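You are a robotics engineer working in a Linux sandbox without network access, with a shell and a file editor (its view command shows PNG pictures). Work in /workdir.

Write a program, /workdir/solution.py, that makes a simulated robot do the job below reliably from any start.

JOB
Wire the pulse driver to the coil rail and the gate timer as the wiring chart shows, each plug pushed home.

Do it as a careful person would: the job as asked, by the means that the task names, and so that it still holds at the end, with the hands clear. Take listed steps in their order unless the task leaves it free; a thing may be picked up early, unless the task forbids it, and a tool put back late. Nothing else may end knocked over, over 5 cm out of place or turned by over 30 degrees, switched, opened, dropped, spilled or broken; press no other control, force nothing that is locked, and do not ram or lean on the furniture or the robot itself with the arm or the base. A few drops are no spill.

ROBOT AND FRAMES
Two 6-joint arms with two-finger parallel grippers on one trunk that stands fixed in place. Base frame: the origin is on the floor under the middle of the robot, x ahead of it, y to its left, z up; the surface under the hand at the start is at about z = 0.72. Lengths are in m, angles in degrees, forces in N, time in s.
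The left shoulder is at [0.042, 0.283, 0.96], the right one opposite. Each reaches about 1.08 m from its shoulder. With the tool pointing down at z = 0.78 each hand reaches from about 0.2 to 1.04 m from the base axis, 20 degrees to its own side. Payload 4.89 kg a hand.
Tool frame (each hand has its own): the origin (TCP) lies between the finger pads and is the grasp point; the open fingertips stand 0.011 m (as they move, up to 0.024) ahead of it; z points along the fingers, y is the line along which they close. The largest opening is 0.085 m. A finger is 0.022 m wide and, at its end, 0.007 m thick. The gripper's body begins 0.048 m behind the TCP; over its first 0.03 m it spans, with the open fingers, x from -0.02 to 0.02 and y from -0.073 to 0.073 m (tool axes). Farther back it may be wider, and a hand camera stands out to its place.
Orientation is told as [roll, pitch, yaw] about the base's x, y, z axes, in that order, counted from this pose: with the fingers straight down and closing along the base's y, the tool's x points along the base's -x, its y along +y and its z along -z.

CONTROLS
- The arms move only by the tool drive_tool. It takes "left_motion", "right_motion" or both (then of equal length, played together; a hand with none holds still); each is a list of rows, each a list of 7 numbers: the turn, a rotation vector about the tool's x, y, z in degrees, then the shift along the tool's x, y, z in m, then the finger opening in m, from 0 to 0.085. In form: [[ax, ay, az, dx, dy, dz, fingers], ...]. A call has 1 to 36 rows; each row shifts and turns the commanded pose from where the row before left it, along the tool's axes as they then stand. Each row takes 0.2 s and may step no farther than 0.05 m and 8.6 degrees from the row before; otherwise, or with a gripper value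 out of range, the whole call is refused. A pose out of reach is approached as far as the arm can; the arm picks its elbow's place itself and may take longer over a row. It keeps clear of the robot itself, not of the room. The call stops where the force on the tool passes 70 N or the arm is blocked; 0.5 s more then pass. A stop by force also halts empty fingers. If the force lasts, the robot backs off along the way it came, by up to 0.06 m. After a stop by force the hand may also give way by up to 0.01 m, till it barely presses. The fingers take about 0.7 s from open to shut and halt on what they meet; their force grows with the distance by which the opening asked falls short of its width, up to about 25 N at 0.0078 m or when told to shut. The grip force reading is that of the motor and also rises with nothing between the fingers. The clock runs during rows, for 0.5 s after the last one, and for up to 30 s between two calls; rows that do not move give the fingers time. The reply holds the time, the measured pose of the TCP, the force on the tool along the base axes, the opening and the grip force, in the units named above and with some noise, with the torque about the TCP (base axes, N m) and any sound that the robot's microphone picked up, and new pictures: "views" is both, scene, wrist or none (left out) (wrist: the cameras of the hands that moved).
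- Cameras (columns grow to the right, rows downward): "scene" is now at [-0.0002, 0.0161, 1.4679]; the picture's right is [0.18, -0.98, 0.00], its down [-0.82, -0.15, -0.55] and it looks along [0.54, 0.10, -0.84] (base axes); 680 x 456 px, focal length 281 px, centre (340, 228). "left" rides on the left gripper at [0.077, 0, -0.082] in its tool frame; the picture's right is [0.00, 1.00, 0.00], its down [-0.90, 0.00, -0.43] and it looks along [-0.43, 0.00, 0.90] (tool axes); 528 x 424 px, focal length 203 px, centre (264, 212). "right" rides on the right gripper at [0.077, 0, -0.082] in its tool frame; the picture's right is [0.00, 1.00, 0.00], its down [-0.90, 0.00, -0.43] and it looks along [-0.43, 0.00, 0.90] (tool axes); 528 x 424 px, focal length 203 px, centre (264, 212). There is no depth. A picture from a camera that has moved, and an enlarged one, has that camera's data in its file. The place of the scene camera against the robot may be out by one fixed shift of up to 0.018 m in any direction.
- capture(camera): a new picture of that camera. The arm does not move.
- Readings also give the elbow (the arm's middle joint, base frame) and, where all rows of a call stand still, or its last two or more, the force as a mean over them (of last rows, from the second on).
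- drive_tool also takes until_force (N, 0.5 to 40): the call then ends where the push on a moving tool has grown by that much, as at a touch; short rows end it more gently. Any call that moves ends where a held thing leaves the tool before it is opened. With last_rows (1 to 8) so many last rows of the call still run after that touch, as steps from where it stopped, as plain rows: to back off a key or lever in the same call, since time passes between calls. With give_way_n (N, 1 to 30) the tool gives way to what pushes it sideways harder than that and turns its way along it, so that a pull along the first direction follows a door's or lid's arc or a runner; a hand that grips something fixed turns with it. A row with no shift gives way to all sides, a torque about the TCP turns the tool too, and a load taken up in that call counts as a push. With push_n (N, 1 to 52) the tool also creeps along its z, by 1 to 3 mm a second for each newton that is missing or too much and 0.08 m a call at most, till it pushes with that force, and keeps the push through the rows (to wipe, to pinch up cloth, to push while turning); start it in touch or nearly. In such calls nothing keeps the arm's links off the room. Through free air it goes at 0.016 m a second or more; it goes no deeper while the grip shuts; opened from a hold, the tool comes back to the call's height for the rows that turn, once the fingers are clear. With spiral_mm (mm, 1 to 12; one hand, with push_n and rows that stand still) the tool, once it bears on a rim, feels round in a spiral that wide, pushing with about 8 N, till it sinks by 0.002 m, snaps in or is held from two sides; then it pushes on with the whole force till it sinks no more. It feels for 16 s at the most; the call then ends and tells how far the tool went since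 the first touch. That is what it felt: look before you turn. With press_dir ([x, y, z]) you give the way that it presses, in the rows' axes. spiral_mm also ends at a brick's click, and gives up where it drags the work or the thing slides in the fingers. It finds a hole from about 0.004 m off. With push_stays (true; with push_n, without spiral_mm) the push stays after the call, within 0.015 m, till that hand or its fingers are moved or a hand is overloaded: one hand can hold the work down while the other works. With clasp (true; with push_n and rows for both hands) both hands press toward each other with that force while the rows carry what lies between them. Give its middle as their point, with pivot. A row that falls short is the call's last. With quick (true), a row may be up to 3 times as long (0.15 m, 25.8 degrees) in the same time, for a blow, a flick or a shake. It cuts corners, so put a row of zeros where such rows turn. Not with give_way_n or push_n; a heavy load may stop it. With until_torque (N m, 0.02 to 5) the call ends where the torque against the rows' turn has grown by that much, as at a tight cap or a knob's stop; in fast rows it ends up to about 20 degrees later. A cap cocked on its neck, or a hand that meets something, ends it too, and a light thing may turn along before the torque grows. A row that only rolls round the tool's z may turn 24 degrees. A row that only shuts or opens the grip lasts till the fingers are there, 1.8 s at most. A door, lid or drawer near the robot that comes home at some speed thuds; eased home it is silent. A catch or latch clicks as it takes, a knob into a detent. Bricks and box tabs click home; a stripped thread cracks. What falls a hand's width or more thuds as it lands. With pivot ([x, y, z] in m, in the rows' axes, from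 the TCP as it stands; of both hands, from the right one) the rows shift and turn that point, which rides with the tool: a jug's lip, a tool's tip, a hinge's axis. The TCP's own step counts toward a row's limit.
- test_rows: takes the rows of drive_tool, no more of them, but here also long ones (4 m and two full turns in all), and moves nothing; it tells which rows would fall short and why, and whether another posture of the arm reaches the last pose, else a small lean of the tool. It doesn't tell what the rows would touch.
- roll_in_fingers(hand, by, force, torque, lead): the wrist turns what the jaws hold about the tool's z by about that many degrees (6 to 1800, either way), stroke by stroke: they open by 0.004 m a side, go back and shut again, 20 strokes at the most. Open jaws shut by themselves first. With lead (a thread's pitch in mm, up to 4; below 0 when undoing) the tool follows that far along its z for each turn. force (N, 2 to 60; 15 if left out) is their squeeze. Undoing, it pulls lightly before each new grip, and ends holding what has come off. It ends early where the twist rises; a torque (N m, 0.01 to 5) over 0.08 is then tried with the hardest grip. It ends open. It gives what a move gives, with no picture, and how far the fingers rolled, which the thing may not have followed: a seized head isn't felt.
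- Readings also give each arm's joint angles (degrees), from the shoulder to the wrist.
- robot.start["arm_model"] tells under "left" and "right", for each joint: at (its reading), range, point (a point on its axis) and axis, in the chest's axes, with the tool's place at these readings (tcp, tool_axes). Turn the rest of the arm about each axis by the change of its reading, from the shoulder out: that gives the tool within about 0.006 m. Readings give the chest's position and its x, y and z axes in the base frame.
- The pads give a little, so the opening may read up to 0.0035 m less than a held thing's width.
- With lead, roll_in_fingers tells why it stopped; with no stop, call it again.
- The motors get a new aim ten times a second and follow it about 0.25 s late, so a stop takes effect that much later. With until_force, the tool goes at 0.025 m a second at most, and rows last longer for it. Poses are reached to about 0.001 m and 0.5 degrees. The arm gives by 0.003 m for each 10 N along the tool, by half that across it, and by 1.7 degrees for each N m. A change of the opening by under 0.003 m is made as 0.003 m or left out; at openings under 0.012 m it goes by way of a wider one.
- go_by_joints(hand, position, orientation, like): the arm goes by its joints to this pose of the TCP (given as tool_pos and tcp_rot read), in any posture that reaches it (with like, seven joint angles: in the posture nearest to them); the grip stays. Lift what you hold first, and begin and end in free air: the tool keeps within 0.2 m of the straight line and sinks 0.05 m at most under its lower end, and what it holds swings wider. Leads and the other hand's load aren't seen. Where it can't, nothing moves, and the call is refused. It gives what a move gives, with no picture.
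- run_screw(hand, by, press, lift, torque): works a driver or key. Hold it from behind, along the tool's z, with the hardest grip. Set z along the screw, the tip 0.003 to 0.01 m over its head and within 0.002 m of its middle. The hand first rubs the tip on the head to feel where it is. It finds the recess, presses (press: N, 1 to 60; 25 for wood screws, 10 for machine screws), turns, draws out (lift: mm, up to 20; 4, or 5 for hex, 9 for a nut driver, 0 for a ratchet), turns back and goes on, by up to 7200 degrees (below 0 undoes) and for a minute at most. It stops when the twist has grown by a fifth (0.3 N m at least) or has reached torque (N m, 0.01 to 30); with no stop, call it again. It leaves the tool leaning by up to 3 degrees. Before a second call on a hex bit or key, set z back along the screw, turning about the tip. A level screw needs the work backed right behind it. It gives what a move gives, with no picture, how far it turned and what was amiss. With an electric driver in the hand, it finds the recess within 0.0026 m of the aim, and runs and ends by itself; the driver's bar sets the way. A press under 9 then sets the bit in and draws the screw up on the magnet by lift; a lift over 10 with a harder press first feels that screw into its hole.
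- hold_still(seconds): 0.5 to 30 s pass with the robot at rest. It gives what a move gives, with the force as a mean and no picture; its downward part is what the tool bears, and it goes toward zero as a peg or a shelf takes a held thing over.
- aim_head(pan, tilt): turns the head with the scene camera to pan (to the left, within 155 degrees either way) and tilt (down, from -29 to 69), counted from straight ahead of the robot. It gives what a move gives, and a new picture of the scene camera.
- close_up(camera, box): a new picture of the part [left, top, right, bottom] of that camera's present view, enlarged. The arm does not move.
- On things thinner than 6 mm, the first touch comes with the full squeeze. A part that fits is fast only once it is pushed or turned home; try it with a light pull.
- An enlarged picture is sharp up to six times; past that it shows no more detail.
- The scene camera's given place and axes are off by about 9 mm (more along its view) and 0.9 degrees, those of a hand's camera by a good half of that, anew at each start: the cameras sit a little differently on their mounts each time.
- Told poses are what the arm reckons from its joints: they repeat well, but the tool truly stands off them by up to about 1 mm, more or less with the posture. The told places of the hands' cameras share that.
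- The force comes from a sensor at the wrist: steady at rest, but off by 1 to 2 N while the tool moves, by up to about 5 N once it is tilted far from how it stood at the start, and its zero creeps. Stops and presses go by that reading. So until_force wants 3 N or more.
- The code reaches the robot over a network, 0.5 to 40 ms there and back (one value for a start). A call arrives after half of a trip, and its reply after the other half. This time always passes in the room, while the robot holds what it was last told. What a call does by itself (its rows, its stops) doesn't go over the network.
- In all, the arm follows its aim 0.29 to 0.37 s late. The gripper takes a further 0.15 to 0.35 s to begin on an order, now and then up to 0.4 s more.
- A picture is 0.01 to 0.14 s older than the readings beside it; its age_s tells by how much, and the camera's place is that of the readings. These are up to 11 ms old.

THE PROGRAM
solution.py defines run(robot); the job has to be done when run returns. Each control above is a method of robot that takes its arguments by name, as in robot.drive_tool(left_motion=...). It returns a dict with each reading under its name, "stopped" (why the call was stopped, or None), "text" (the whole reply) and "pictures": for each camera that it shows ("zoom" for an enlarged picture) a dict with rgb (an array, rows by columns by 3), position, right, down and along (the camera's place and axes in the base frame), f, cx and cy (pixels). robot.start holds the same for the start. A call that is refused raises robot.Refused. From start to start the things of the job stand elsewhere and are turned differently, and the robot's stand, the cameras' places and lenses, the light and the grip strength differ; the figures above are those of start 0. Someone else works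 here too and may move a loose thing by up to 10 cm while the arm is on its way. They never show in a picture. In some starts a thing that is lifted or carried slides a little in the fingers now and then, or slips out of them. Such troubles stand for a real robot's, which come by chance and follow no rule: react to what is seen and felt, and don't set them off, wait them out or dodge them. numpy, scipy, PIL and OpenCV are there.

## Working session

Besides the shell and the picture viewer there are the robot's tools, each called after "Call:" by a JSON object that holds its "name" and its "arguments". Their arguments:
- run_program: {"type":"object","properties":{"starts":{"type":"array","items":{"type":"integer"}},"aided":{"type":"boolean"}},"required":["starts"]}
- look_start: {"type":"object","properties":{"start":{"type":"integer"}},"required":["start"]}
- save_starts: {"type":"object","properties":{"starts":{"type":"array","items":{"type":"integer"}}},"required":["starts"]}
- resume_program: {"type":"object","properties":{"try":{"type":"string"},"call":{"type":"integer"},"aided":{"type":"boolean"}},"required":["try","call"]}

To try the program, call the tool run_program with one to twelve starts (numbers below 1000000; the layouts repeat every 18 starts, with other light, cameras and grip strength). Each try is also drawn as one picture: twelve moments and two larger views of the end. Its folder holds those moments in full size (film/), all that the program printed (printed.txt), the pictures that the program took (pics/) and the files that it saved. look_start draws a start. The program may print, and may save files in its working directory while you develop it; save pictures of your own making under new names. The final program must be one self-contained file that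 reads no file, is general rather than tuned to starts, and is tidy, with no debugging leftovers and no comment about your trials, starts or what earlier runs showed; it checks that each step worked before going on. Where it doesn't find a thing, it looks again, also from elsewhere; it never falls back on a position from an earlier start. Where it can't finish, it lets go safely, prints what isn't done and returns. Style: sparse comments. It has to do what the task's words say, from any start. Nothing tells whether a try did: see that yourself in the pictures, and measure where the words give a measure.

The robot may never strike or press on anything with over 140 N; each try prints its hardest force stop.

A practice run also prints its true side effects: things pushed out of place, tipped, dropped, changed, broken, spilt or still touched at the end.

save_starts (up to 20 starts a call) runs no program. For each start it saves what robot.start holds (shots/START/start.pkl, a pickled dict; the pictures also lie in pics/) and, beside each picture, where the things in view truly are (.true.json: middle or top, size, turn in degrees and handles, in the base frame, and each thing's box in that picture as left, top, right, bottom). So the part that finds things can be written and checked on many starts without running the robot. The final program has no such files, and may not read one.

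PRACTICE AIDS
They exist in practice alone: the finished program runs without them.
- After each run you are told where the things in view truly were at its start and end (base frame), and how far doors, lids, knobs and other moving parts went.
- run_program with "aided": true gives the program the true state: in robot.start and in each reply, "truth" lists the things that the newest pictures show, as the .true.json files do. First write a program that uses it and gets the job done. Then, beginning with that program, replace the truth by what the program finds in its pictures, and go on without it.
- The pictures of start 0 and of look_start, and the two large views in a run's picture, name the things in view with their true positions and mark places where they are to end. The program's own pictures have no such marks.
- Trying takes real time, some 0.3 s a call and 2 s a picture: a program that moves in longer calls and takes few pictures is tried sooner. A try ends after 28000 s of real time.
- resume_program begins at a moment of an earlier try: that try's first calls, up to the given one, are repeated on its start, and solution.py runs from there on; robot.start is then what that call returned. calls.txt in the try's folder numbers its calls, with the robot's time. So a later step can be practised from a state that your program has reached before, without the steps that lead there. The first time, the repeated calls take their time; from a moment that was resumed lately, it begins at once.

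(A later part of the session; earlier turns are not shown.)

```bash
cd /workdir; sed -n 1,300p src/f_job.py
```

```text
def laid_line(shape, place, yaw, side):
    """The line of a lead that is laid out in this shape, from the plug that is set down last."""
    facing = yaw - side * SPLAY
    points = resampled(shape, 0.009)
    return place - side * points[:, :1] * beside(facing) - points[:, 1:] * heading(facing)


class Planner(Bench):
    """Decides which lead to plug in or to move. No lead is plugged in over one that is still loose."""

    def __init__(self, robot):
        super().__init__(robot)
        self.scene = self.target = None
        self.leads, self.waiting, self.awkward = {}, set(), set()
        self.layouts, self.missed = [], []
        self.laid = dict.fromkeys(COLOURS, 0)
        self.setbacks = dict.fromkeys(COLOURS, 0)

    def take_stock(self, left):
        self.scene = self.overview(left)
        self.leads = {c: lead for c in COLOURS if (lead := self.lead(self.scene, c))}
        for lower, upper in itertools.permutations(self.leads.values(), 2):
            later = self.laid[upper.colour] - self.laid[lower.colour]
            covered = upper.distance(lower.line) < 0.0025 if later > 0 else lower.under(upper)
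            if lower.ends and covered.any() and later < 0:  # dbg
                log('    vetoed', lower.colour, upper.colour, np.flatnonzero(covered))  # dbg
            if lower.ends and later >= 0 and covered.any():
                lower.beneath[upper.colour] = covered
        log('    beneath', {c: list(l.beneath) for c, l in self.leads.items() if l.beneath})  # dbg

    def with_loose_ends(self, count):
        return [c for c, lead in self.leads.items() if len(lead.ends) == count]

    def in_loop(self, colour, points):
        """Which points a lead covers or comes close to once it is plugged in."""
        middle = self.left(self.sockets[self.pair(colour)]).mean()
        half = np.interp(self.out(points), (0.06, 0.1, 0.14, 0.175, 0.195), (0.102, 0.08, 0.055, 0.03, 0))
        return np.abs(self.left(points) - middle) < half

    def blockers(self, colour):
        """The loose leads that have to be moved before this one is plugged in; it may be one of them."""
        loose = set(self.with_loose_ends(2))
        found = {c for c in loose - {colour} if self.in_loop(colour, self.leads[c].line).any()}
        for _ in loose:
            found |= {upper for c in (colour, *found) for upper in self.leads[c].beneath} & loose
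        return found

    def by_hands(self, lead):
        """The lead's left and right end."""
        return sorted(lead.ends, key=lambda plug: -self.left(plug.place))

    def handy(self, lead):
        """Whether both hands can take the lead as it lies."""
        return (not lead.beneath and lead.colour not in self.awkward
                and all(reach_left(hand, plug.place) > 0 and abs(wrap(plug.yaw - self.yaw)) < WIDEST_TURN
                        for hand, plug in zip(HANDS, self.by_hands(lead))))

    def crowding(self, plug):
        """How hard a plug is to take: about 0 in the open, 1 beside a cord."""
        foreign = self.scene.foreign(plug, plug.course[:5])
        return self.scene.area(foreign, plug.place, plug.yaw, 12, 18) / 100 + 6 * (1 - plug.score)

    def choose_target(self):
        def burden(colour):
            lead = self.leads[colour]
            moves = self.blockers(colour) | (set() if self.handy(lead) else {colour})
            return (len(moves) + 0.1 * sum(map(self.crowding, lead.ends)) - 0.5 * (colour == self.target)
                    + 0.4 * sum(self.setbacks[c] for c in moves | {colour}))

        self.target = min(self.with_loose_ends(2), key=burden)
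        self.waiting = self.blockers(self.target)
        self.note('target', self.target, sorted(self.waiting), self.handy(self.leads[self.target]))  # dbg

    def clutter(self, lead, lines):
        """How much each of these lines would be in the way if the lead lay along it."""
        cost, clearance = np.zeros(len(lines)), np.full(lines.shape[:2], 0.04)
        for colour, other in self.leads.items():
            if other is not lead:
                distance = other.distance(lines)
                clearance = np.minimum(clearance, distance)
                weight = 8 if colour in (self.target, *self.waiting) else 1 if other.ends else 0.1
                cost += weight * np.clip((0.03 - distance.min(1)) / 0.025, 0, 1)
                if other.ends:
                    inside = np.mean([self.in_loop(colour, lines + shift * heading(self.yaw)).any(1)
                                      for shift in (0, 0.01, 0.02)], axis=0)
                    cost += (8 if colour == self.target else 1) * inside
        return cost + 250 * np.maximum(0.024 - clearance[:, :5].min(1), 0) + 1.2 * (1 - clearance[:, -5:].min(1) / 0.04)

    def layout(self, lead, plug, hands):
        """The best way to lay a lead out by this end: its cost, the hand, and that end's place and heading."""
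        side, front = lead.side(plug), self.front[1]
        grid = list(itertools.product(np.arange(0.07, front - 0.055, 0.0125), np.arange(0.3, -0.06, -0.0125) * side))
        places = np.array([self.spot(out, left, PLUG_Z) for out, left in grid])
        yaws = self.yaw + side * SPLAY + np.radians((-24, -12, 0, 12, 24))
        lines, swung = (np.concatenate([laid_line(shape, places[:, None], yaw, side) for yaw in yaws]) for shape in LAID_SHAPES)
        near, far, yaws = np.tile(places, (len(yaws), 1)), lines[:, -3], np.repeat(yaws, len(places))
        twisted = 0.45 if self.laid[lead.colour] else 0.1
        cost = (1 - twisted) * self.clutter(lead, lines) + twisted * self.clutter(lead, swung)
        cost += 0.3 * np.abs(yaws - self.yaw - side * SPLAY) + 0.5 * np.linalg.norm(far - plug.place, axis=1)
        overhang = np.maximum(self.out(lines).max(1) - front + 0.01, 0)
        cost += 20 * overhang + 600 * overhang ** 2
        seen = cv2.erode(self.scene.seen.astype(np.float32), disc(0.045, self.scene.sheet.step))
        cost += 50 * ((self.scene.at(seen, near) < 1) | (self.scene.at(seen, far) < 1) | (np.abs(self.left(far)) > 0.29)
                      | (self.out(far) < 0.1) | (self.out(far) > front - 0.07))
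        ends = (near, far)[::side]
        cost += 1.5 * (np.minimum(reach_left('left', ends[0]), reach_left('right', ends[1])) < 0.02)
        cost += sum(4 * (np.linalg.norm(near - place, axis=1) < 0.03) for colour, place in self.layouts if colour == lead.colour)
        hanging = far + 0.04 * heading(self.yaw) + (HANGING - PLUG_Z) * UP
        costs = np.array([cost + 50 * (np.minimum(reach_left(hand, near) - 0.01, reach_left(hand, hanging)) < 0)
                          + 60 * (reach_left(hand, plug.place) < 0) + 0.05 * (hand != self.hand) for hand in hands])
        hand, best = np.unravel_index(costs.argmin(), costs.shape)
        return costs.min(), hands[hand], near[best], yaws[best]

    def ways_to_move(self, colours):
        """The lead that is best moved first, and its ends in order of ease, each with a hand."""
        ways = []
        for colour in colours:
            lead = self.leads[colour]
            for plug in lead.ends:
                line, free = lead.seen_from(plug)
                cost, hand, _, _ = self.layout(lead, plug, HANDS)
                cost += self.crowding(plug) + 6 * (free < len(line)) + (len(line) - free) / 30 + self.setbacks[colour]
                ways.append((cost, lead, plug, hand))
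        ways.sort(key=lambda way: way[0])
        log('    ways', [(round(float(c), 1), l.colour, l.side(p), h) for c, l, p, h in ways])  # dbg
        return ways[0][1], [(plug, hand) for _, lead, plug, hand in ways if lead is ways[0][1]]

    def resting_place(self, socket):
        """A free place and heading for the loose end of a lead whose other end is plugged in."""
        ground, colour = self.scene, self.chart[socket]
        start = self.left(self.sockets[sum(self.pair(colour)) - socket])
        side = np.sign(self.left(self.sockets[socket]) - start)
        taken = np.clip(sum(s for c, s in ground.sure.items() if c != colour) + ~ground.seen, 0, 1)
        places = []
        for span, swing in itertools.product(np.arange(0.13, 0.26, 0.01), np.radians((0, 8, 16, 24, 32, 40))):
            place = self.spot(0.05 + 0.2 * np.sin(swing) + 0.2 * span, start + side * (span + 0.02) * np.cos(swing), PLUG_Z)
            yaw = self.yaw + side * min(3.7 * span + 1.3 * swing + 0.2, 1.6)
            cost = ground.area(taken, place, yaw, 28, 22) + 2 * ground.area(taken, place, yaw, 28, 8)
            cost += 1500 * abs(span - 0.2) + 100 * abs(swing - 0.25) + 5000 * (reach_left(self.hand, place) < 0.01)
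            places.append((cost, place, yaw))
        return min(places, key=lambda p: p[0])[1:]


class Grip:
    """Where the fingers take a lead: its heading there, and how far behind the plug's middle that is."""

    def __init__(self, plug, place, along, behind, gap, crowded):
        self.plug, self.place, self.along, self.behind, self.gap = plug, place, along, behind, gap
        self.crowded = crowded
        self.on_cord = behind > 0.02
        self.end = self.socket = self.pose = self.pluggable = None


class Job(Planner):

    # Taking a lead

    def misses(self, place):
        """How often a grip has failed about there."""
        return sum(np.linalg.norm(place - other) < 0.015 for other in self.missed)

    def body_grip(self, plug, ground):
        """The best grip on the plug's body, or None if there is no room for the fingers."""
        foreign = ground.foreign(plug, plug.course[:5])
        bodies = cv2.morphologyEx(foreign, cv2.MORPH_OPEN, disc(0.008, ground.sheet.step))
        grips = []
        # A grip behind the plug's middle keeps the gripper clear of the boxes when the plug is home.
        for behind, off, gap in itertools.product((5, 8, 11), (0, 2, -2, 4, -4), (26, 20)):
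            place = plug.points(np.array([-behind, off]) / 1000)
            if (gap - 12) / 2 - abs(off) >= 2 and self.has_room(place, plug.yaw, gap / 1000):
                cords, plugs = (ground.area(image, place, plug.yaw, 12, gap / 2 + 8) for image in (foreign, bodies))
                on_top = ground.area(foreign, plug.points(np.array([-behind / 1000, 0])), plug.yaw, 12, 6)
                if plugs < 20 and on_top < 8:
                    cost = cords + 3 * plugs + 3 * behind + 3 * abs(off) - gap
                    grips.append((cost, Grip(plug, place, plug.yaw, behind / 1000, gap / 1000, cords > 15)))
        log('    grip', *[(round(float(c)), g.behind, g.gap, g.crowded) for c, g in sorted(grips, key=lambda g: g[0])[:1]])  # dbg
        return min(grips, key=lambda g: g[0], default=(0, None))[1]

    def cord_grips(self, plug, ground, course, hands):
        """Grips on the cord behind a plug, each with its cost."""
        foreign = np.maximum(ground.foreign(plug, course), ~ground.seen)
        grips = []
        for k in range(2, min(len(course) - 2, 24)):
            along, behind = yaw_of(course[k - 2] - course[k + 2]), PLUG_TAIL + LINK * k
            hidden = (1 - ground.at(ground.sure[plug.colour], course[k - 2:k + 3])).sum()
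            if hidden < 3 and self.has_room(course[k], self.facing(along), 0.017) and any(reach_left(h, course[k]) > 0 for h in hands):
                near, far = (ground.area(foreign, course[k], along, 13, across) for across in (8, 17))
                cost = 3 * near + far + 20 * hidden + 800 * behind + 80 * self.misses(course[k]) ** 2
                grips.append((cost, Grip(plug, course[k], along, behind, 0.017, far > 15)))
        return grips

    def touch_down(self, axes):
        self.go(tips_at(self.arms.aim[self.hand][0], -0.006), axes, strict=False, step=0.004, until_force=4)
        return self.arms.pose(self.hand)[0][2] - FINGER_REACH - TABLE

    def shut(self, grip, at, axes):
        """Shuts the fingers and checks what they hold; gives the picture of it."""
        self.arms.move({self.hand: [(at, axes, None), (at, axes, 0.0)]})
        self.note('shut')  # dbg
        view = self.look_at_fingers()
        least, most = (0.0012, 0.0095) if grip.on_cord else (0.0105, 0.014)
        if not least < self.arms.width(self.hand) < most or self.held_colour(view) != grip.plug.colour:
            raise Trouble(f'the {grip.plug.colour} plug was not gripped')
        return view

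    def square_up(self, grip, view):
        """Finds how the plug sits in the fingers; grips it anew if the hand would meet the box before it is home."""
        at, axes = self.arms.pose(self.hand)
        yaw, expected = yaw_of(-axes[:, 0]), np.append((grip.plug.place - at) @ axes * [1, 0, 1], 0)
        grip.pose, score = fit_in_fingers(view, at, axes, expected, on_table=True)
        log('    pose', (grip.pose - expected) * [1000, 1000, 1000, 57.3], score)  # dbg
        x, _, z, dip = grip.pose
        if 0.04 * dip - x < 0.002:
            middle, axes = at + axes @ [x, 0, z], attitude(yaw, dip)
            at = middle - axes @ GRIPPED_AT
            at[2] = max(at[2], TABLE + FINGER_REACH + 0.001 + 0.011 * abs(dip))
            self.go(*self.arms.aim[self.hand], 0.02, strict=False, settle=1)
            self.go(at, axes, strict=False, step=0.004, settle=1)
            view = self.shut(grip, at, axes)
            at, axes = self.arms.pose(self.hand)
            grip.pose, score = fit_in_fingers(view, at, axes, np.append((middle - at) @ axes * [1, 0, 1], 0))
            log('    pose again', grip.pose * [1000, 1000, 1000, 57.3], score)  # dbg

    def take(self, grip, end):
        plug, yaw = grip.plug, self.facing(grip.along)
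        axes, above = attitude(yaw), tips_at(grip.place, 0.0185)
        by = [(tips_at(grip.place, 0.07), axes)]
        self.note('take', plug.colour, grip.behind, grip.crowded, round(self.out(plug.place), 3), round(self.left(plug.place), 3), round(np.degrees(plug.yaw)), float(plug.score))  # dbg
        if grip.crowded and self.misses(grip.place) % 2 == 0:
            # Shut fingers pass between the cords and push them aside as they open.
            self.go(tips_at(grip.place, 0.045), axes, 0.0, by=by, settle=1)
            self.go(above, axes, step=0.005, until_force=6)
            self.go(above, axes, grip.gap, strict=False, settle=1)
        else:
            self.go(above, axes, grip.gap, by=by, settle=1)
        self.missed.append(grip.place)
        height = self.touch_down(axes)
        self.note('down', height)  # dbg
        if height > 0.0075:
            raise Trouble(f'something is in the way of the {plug.colour} plug')
        view = self.shut(grip, tips_at(grip.place, height + 0.001), axes)
        grip.end, grip.pluggable = end, not grip.on_cord and np.cos(yaw - grip.along) > 0
        if grip.pluggable:
            self.square_up(grip, view)
        self.missed.pop()
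        self.held[self.hand] = grip

    def take_plug(self, ways):
        """Takes the first of these ends, each with its hand, that has room for the fingers."""
        for end, hand in ways:
            if end.score > 0 and reach_left(hand, end.place) > 0:
                self.use(hand)
                plug, ground = self.inspect(end, 0.018)
                if plug is None and end.score > 0.95:
                    raise Trouble(f'the {end.colour} lead has been moved')
                grip = plug and self.body_grip(plug, ground)
                if grip:
                    self.take(grip, end)
                    return True
        return False

    def take_cord(self, ends):
        grips = [grip for end in ends for grip in self.cord_grips(end, self.scene, end.course, HANDS)]
        if grips:
            rough = min(grips, key=lambda g: g[0])[1]
            self.use(self.hand_for(rough.place))
            ground = self.look_down(rough.place, rough.along)
            grips = self.cord_grips(rough.plug, ground, ground.refit(rough.plug.colour, rough.plug.course), [self.hand])
        if not grips:
            raise Trouble(f'the {ends[0].colour} lead cannot be reached')
        grip = min(grips, key=lambda g: g[0])[1]
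        self.take(grip, grip.plug)

    def take_somehow(self, ways):
        """Takes a lead by a plug or else by its cord; after setbacks it begins differently."""
        turn = self.setbacks[ways[0][0].colour] % 4
        if turn == 3 or not self.take_plug(ways[::-1] if turn == 2 else ways):
            self.take_cord([end for end, _ in ways])

    def take_far_end(self, far):
        """Draws the lead open, and further if need be, till the other hand gets its far end."""
        first, second, side = self.hand, self.other, SIDE[self.hand]
        out, left = min(0.24, self.boxes[1, 0] - 0.31), self.left(far.place)
        depth, far = max(out - self.out(far.place), 0), Plug(far.colour, far.place, far.yaw)
        for span in (0.24, 0.3, 0.35):
            self.use(first)
            if side * (self.left(self.arms.aim[first][0]) - left) < span:
                at = self.spot(out, left + side * max(span ** 2 - depth ** 2, 0.2 ** 2) ** 0.5, CARRY)
                at, axes = within_reach(first, at), attitude(self.yaw + side * 0.8)
                self.haul([*self.rise(CARRY), (at, axes), (at - 0.04 * UP, axes)], gently=True)
                way = level(far.place - at, 0)
                far.place = far.place - unit(way) * max(np.linalg.norm(way) - 0.22, 0)
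            elif span > 0.24:
                continue
            self.use(second)
            plug, ground = self.inspect(far, 0.11)
            far = plug or far
            grip = plug and abs(wrap(plug.yaw - self.yaw)) < WIDEST_TURN and self.body_grip(plug, ground)
```

```bash
cd /workdir; sed -n 300,600p src/f_job.py
```

```text
            grip = plug and abs(wrap(plug.yaw - self.yaw)) < WIDEST_TURN and self.body_grip(plug, ground)
            if grip and self.attempt(self.take, grip, far):
                return
            self.let_go()
        self.use(first)

    # Carrying a lead and laying it down

    def haul(self, path, other_path=None, gently=False, step=0.025):
        """Moves what is held; gently, it stops if the lead catches on something."""
        paths = {self.hand: path, self.other: other_path} if other_path else {self.hand: path}
        paths = {hand: [(within_reach(hand, at), axes, None) for at, axes in path] for hand, path in paths.items()}
        try:
            self.arms.travel(paths, settle=1, step=step, **(dict(until_force=7) if gently else {}))
        finally:
            for hand in paths:
                if self.arms.width(hand) < (0.001 if self.held[hand].on_cord else 0.009):
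                    self.held[hand] = None
        if not all(self.held[hand] for hand in paths):
            raise Trouble('the lead slipped out of the fingers')

    def carry(self, path):
        """Carries a plug; a hand with the lead's other end keeps alongside."""
        alongside = [(self.spot(max(self.out(at), 0.08), self.left(at) + 0.21 * SIDE[self.other], max(at[2], CARRY)),
                      attitude(self.yaw)) for at, _ in path]
        self.haul(path, self.held[self.other] and alongside)

    def lift(self):
        """Lifts what is held; a lead that is held at both ends comes clear of the table."""
        if self.held[self.other]:
            paths = [[(level(self.arms.aim[hand][0], HIGH), self.arms.aim[hand][1])] for hand in (self.hand, self.other)]
            self.haul(*paths, gently=True)
        elif self.rise(CARRY):
            self.haul(self.rise(CARRY), gently=True)

    def turning_to(self, yaw):
        """The hand's attitude that gives what it holds this heading, or comes closest."""
        turn = wrap(yaw_of(-self.arms.aim[self.hand][1][:, 0]) - self.yaw) + wrap(yaw - self.held[self.hand].along)
        return attitude(self.yaw + np.clip(turn, -WIDEST_TURN, WIDEST_TURN))

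    def set_down(self, path, place, yaw, axes):
        """Follows a path and leaves the held end lying at a place."""
        grip = self.held[self.hand]
        # A plug that hangs from its cord is dragged into line.
        first, last = (place - share * grip.behind * heading(yaw) for share in (0.4, 1))
        self.haul([*path, (tips_at(first, 0.035), axes), (tips_at(last, 0.018), axes)], step=0.02)
        self.touch_down(axes)
        self.note('laid', round(self.out(place), 3), round(self.left(place), 3), round(np.degrees(yaw)))  # dbg
        self.let_go()

    def lay_out(self, lead):
        """Peels a lead off the table and off any other lead till it hangs, and lays it down as an open V."""
        hand, grip = self.hand, self.held[self.hand]
        _, _, near, yaw = self.layout(lead, grip.end, [hand])
        axes = self.turning_to(yaw)
        line, free = lead.seen_from(grip.end)
        last = line[free - 1]
        away = 0.15 * unit(line[max(free - 12, 0)] - last) if free < len(line) else 0.06 * heading(yaw)
        top = self.spot(np.clip(self.out(last + away), 0.05, 0.26), self.left(last + away), HANGING)
        slack = max(free / 1000 - grip.behind, 0.13)
        path = [level(line[free // 2], TABLE + max(0.42 * slack, 0.1)), last + 0.85 * slack * unit(top - last), top]
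        self.haul([*self.rise(CARRY), *((at, axes) for at in path)], gently=True)
        self.laid[lead.colour] = max(self.laid.values()) + 1
        self.layouts.append((lead.colour, near))
        side = lead.side(grip.end)
        start = near - side * 0.31 * beside(yaw - side * SPLAY) + 0.037 * heading(yaw - side * SPLAY)
        far = near - side * 0.31 * beside(yaw - side * SPLAY)  # dbg
        log('    far end', round(self.out(far), 3), round(self.left(far), 3))  # dbg
        self.haul([(level(start, HANGING), axes)], step=0.012)
        way = near - 0.4 * grip.behind * heading(yaw) - start
        arc = [level(start + way * np.cos(a), TABLE + 0.035 + (0.35 - grip.behind) * np.sin(a) ** 1.3)
               for a in np.radians((90, 70, 50, 30, 12))]
        self.set_down([(at, axes) for at in arc], near, yaw, axes)
        self.awkward.discard(lead.colour)

    def lay_down(self):
        """Lays the loose end of a lead that is plugged in at its other end in the open."""
        grip = self.held[self.hand]
        place, yaw = self.resting_place(grip.socket)
        at, axes = self.arms.aim[self.hand]
        new_axes, path = self.turning_to(yaw), []
        if at[2] < CARRY - 0.01:
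            back = at - grip.on_cord * 0.03 * heading(grip.along)
            back = back if self.out(back) >= min(self.out(at), 0.07) else at
            path = [(back + 0.012 * UP, axes), (level(back, CARRY), axes)]
        self.haul([*path, (level(place - 0.4 * grip.behind * heading(yaw), CARRY), new_axes)], gently=True)
        self.set_down([], place, yaw, new_axes)

    def put_back(self):
        """Sets what is held down where it was taken, so that its cord is slack when the fingers open."""
        grip = self.held[self.hand]
        if grip:
            at, axes = self.arms.aim[self.hand][0], attitude(self.facing(grip.plug.yaw))
            if at[2] > TABLE + 0.04:
                self.go(level(grip.place, min(at[2], CARRY)), axes, strict=False, step=0.02, until_force=12)
            self.touch_down(self.arms.aim[self.hand][1])
        self.let_go()

    def let_go(self):
        if self.arms.grip[self.hand] == 0:
            self.go(*self.arms.aim[self.hand], 0.021, strict=False, loaded=True, settle=1)
        self.held[self.hand] = None

    def free_hands(self):
        for hand in sorted(HANDS, key=lambda h: h != self.hand):
            if self.arms.grip[hand] == 0:
                self.use(hand)
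                self.put_back()

    # Pushing a plug home

    def press(self, home, axes, force):
        """A straight push toward home; tells whether the plug has snapped in."""
        way = heading(yaw_of(-axes[:, 0]))
        start = home + way * ((self.arms.aim[self.hand][0] - home) @ way)
        self.go(home + 0.02 * way, axes, by=[(start, axes)], strict=False, loaded=True, step=0.003, until_force=force)
        self.note('press', force, (self.arms.pose(self.hand)[0] - home) * 1000)  # dbg
        return self.arms.snapped

    def feel_for_hole(self):
        arms, hand = self.arms, self.hand
        arms.drive(**{hand + '_motion': [[0.0] * 7] * 3}, push_n=14, spiral_mm=6, press_dir=[-1, 0, 0])
        arms.aim[hand] = arms.pose(hand)
        self.note('spiral')  # dbg
        return arms.snapped

    def reseat(self, socket, gap):
        """Grips a plug that stands so far out of its socket and presses it; tells whether it is home."""
        arms, hand, yaw = self.arms, self.hand, self.boxes[SOCKET_BOX[socket], 3]
        way, axes = heading(yaw), attitude(yaw)
        home = self.sockets[socket] - (PLUG_HALF + 0.006) * way + 0.018 * UP
        at = home - gap * way
        self.go(at, axes, 0.021, strict=False, step=0.005, until_force=6)
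        arms.move({hand: [(at, axes, None), (at, axes, 0.0)]})
        self.note('regrip')  # dbg
        gripped = arms.width(hand) > 0.0105
        if gripped:
            self.press(home, axes, 36)
        there = gripped and (arms.snapped or (home - arms.pose(hand)[0]) @ way < 0.004)
        self.let_go()
        return there

    def home_pose(self, grip):
        """The hand's place and attitude that put the held plug level in its socket."""
        x, _, z, dip = grip.pose
        yaw = self.boxes[SOCKET_BOX[grip.socket], 3]
        axes, pin = attitude(yaw, -np.clip(dip, -0.05, 0.35)), PLUG_HALF + 0.006
        return self.sockets[grip.socket] + 0.006 * heading(yaw) - axes @ [x - pin * np.cos(dip), 0, z + pin * np.sin(dip)], axes

    def shifted(self, grip):
        """Looks how the plug sits in the fingers now; tells whether that has changed much."""
        before = grip.pose
        grip.pose, score = fit_in_fingers(self.look_at_fingers(), *self.arms.pose(self.hand), before)
        log('    shifted', (grip.pose - before) * [1000, 1000, 1000, 57.3], score)  # dbg
        return np.linalg.norm((grip.pose - before)[:3]) > 0.003 or abs(grip.pose[3] - before[3]) > 0.14

    def plug_in(self):
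        arms, hand, grip = self.arms, self.hand, self.held[self.hand]
        socket, grip.along = grip.socket, self.boxes[SOCKET_BOX[grip.socket], 3]
        way, (home, axes) = heading(grip.along), self.home_pose(grip)
        ready = home - 0.024 * way
        self.lift()
        first = level(ready - 0.08 * way, HIGH) if self.held[self.other] else level(ready - 0.03 * way, CARRY)
        self.carry([(first, axes), (level(ready - 0.005 * way, CARRY), axes), (ready, axes)])
        self.laid[grip.plug.colour] = max(self.laid.values()) + 1
        self.shifted(grip)
        home, axes = self.home_pose(grip)
        self.go(home - 0.02 * way, axes, strict=False, settle=1)
        self.note('ready', NAMES[socket], (arms.pose(hand)[0] - home) * 1000, PLUG_HALF - grip.pose[0], grip.pose[2])  # dbg

        def short():
            return (home - arms.pose(hand)[0]) @ way

        def here():
            return arms.pose(hand)[0] + short() * way

        arms.snapped = False
        if not self.press(home, axes, 22) and short() < 0.007:
            self.press(here(), axes, 36)
        if not arms.snapped and short() > 0.004:
            self.look_at_fingers()  # dbg
            if not self.feel_for_hole() and short() < 0.009:
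                self.press(here(), axes, 36)
        if not arms.snapped and (self.shifted(grip) or short() > 0.004):
            self.go(here() - 0.03 * way, axes, strict=False, step=0.005)
            raise Trouble(f'the plug did not go into {NAMES[socket]}')
        self.let_go()
        if not arms.snapped and not self.reseat(socket, 0.002):
            raise Trouble(f'the plug is not home in {NAMES[socket]}')
        self.seated.add(socket)

    def check_sockets(self):
        """Compares the sockets with what is thought to be in them, and feels those that differ."""
        for socket, gap in enumerate(self.plug_gaps()):
            if (gap is None) == (socket in self.seated) or (gap or 0) > 0.005:
                gap, at = max(gap or 0, 0), self.sockets[socket] - 0.02 * heading(self.yaw)
                self.use(self.hand_for(at))
                self.go(level(at - gap * heading(self.yaw), CARRY), attitude(self.yaw), 0.021,
                        by=[*self.rise(HOVER), (level(at, HOVER), attitude(self.yaw))], settle=1)
                self.arms.snapped = False
                (self.seated.add if self.reseat(socket, gap) else self.seated.discard)(socket)

    # The job

    def attempt(self, action, *arguments):
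        try:
            action(*arguments)
        except Trouble as trouble:
            self.note('TROUBLE', trouble)  # dbg
            return False
        return True

    def holding(self):
        return [hand for hand in HANDS if self.held[hand]]

    def move_lead(self, lead, ways):
        self.take_somehow(ways)
        self.lay_out(lead)

    def wire_lead(self, lead):
        """Takes a lead with both hands and plugs in both ends, the one at the outer box first."""
        ends, sockets = dict(zip(HANDS, self.by_hands(lead))), dict(zip(HANDS, self.pair(lead.colour)))
        others = dict(zip(HANDS, HANDS[::-1]))
        order = sorted(HANDS, key=lambda hand: self.crowding(ends[hand])
                       + 10 * max(SIDE[hand] * self.left(ends[others[hand]].place) - 0.1, 0))
        if not self.take_plug([(ends[hand], hand) for hand in order]):
            raise Trouble(f'there is no room to take the {lead.colour} plugs')
        self.take_far_end(ends[self.other])
        if len(self.holding()) == 1 and self.setbacks[lead.colour] < 2:
            self.setbacks[lead.colour] += 1
            return self.lay_out(lead)
        for hand in sorted(self.holding(), key=lambda hand: SOCKET_BOX[sockets[hand]] == 1):
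            if self.held[hand]:
                self.use(hand)
                self.held[hand].socket = sockets[hand]
                self.attempt(self.plug_in)
        for hand in self.holding():
            self.use(hand)
            self.lay_down()
        if not self.seated.issuperset(sockets.values()):
            raise Trouble(f'the {lead.colour} lead is not plugged in')

    def finish_lead(self, lead):
        """Plugs in the loose end of a lead whose other end is home, or else lays it where it is easier to take."""
        end, socket = lead.ends[0], next(k for k in self.pair(lead.colour) if k not in self.seated)
        self.take_somehow([(end, self.hand_for(end.place, self.sockets[socket]))])
        self.held[self.hand].socket = socket
        if not self.held[self.hand].pluggable:
            self.lay_down()
        elif not self.attempt(self.plug_in):
            if self.held[self.hand]:
                self.lay_down()
            raise Trouble(f'the {lead.colour} lead is not plugged in')

    def next_step(self):
        """What to do next, with which lead."""
        begun = sorted(self.with_loose_ends(1), key=self.setbacks.get)
        if begun:
            return self.finish_lead, self.leads[begun[0]]
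        if not self.with_loose_ends(2):
            raise Trouble('no loose lead was found')
        self.choose_target()
        if not self.waiting and self.handy(self.leads[self.target]):
            return self.wire_lead, self.leads[self.target]
        return self.move_lead, *self.ways_to_move(self.waiting or {self.target})

    def one_round(self, troubles):
        self.take_stock((0, 0.1, -0.1)[troubles // 2 % 3])
        action, lead, *rest = self.next_step()
        if not self.attempt(action, lead, *rest):
            self.setbacks[lead.colour] += 1
            self.awkward.add(lead.colour)
            self.free_hands()
            raise Trouble(f'the {lead.colour} lead needs another go')

    def wire(self):
        troubles = 0
        for _ in range(45):
            troubles = 0 if self.attempt(self.one_round, troubles) else troubles + 1
            if (troubles and self.seated) or len(self.seated) == 12:
                if self.attempt(self.check_sockets) and len(self.seated) == 12:
                    return


def run(robot):
    job = Job(robot)
    try:
        job.survey()
        job.read_chart()
        job.wire()
    except (Trouble, robot.Refused) as trouble:
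        print(trouble)
    if job.hand:
        job.free_hands()
        job.park(job.hand)
    missing = [name for k, name in enumerate(NAMES) if k not in job.seated]
    print('Not plugged in: ' + ', '.join(missing) if missing else 'All twelve plugs are home.')
```

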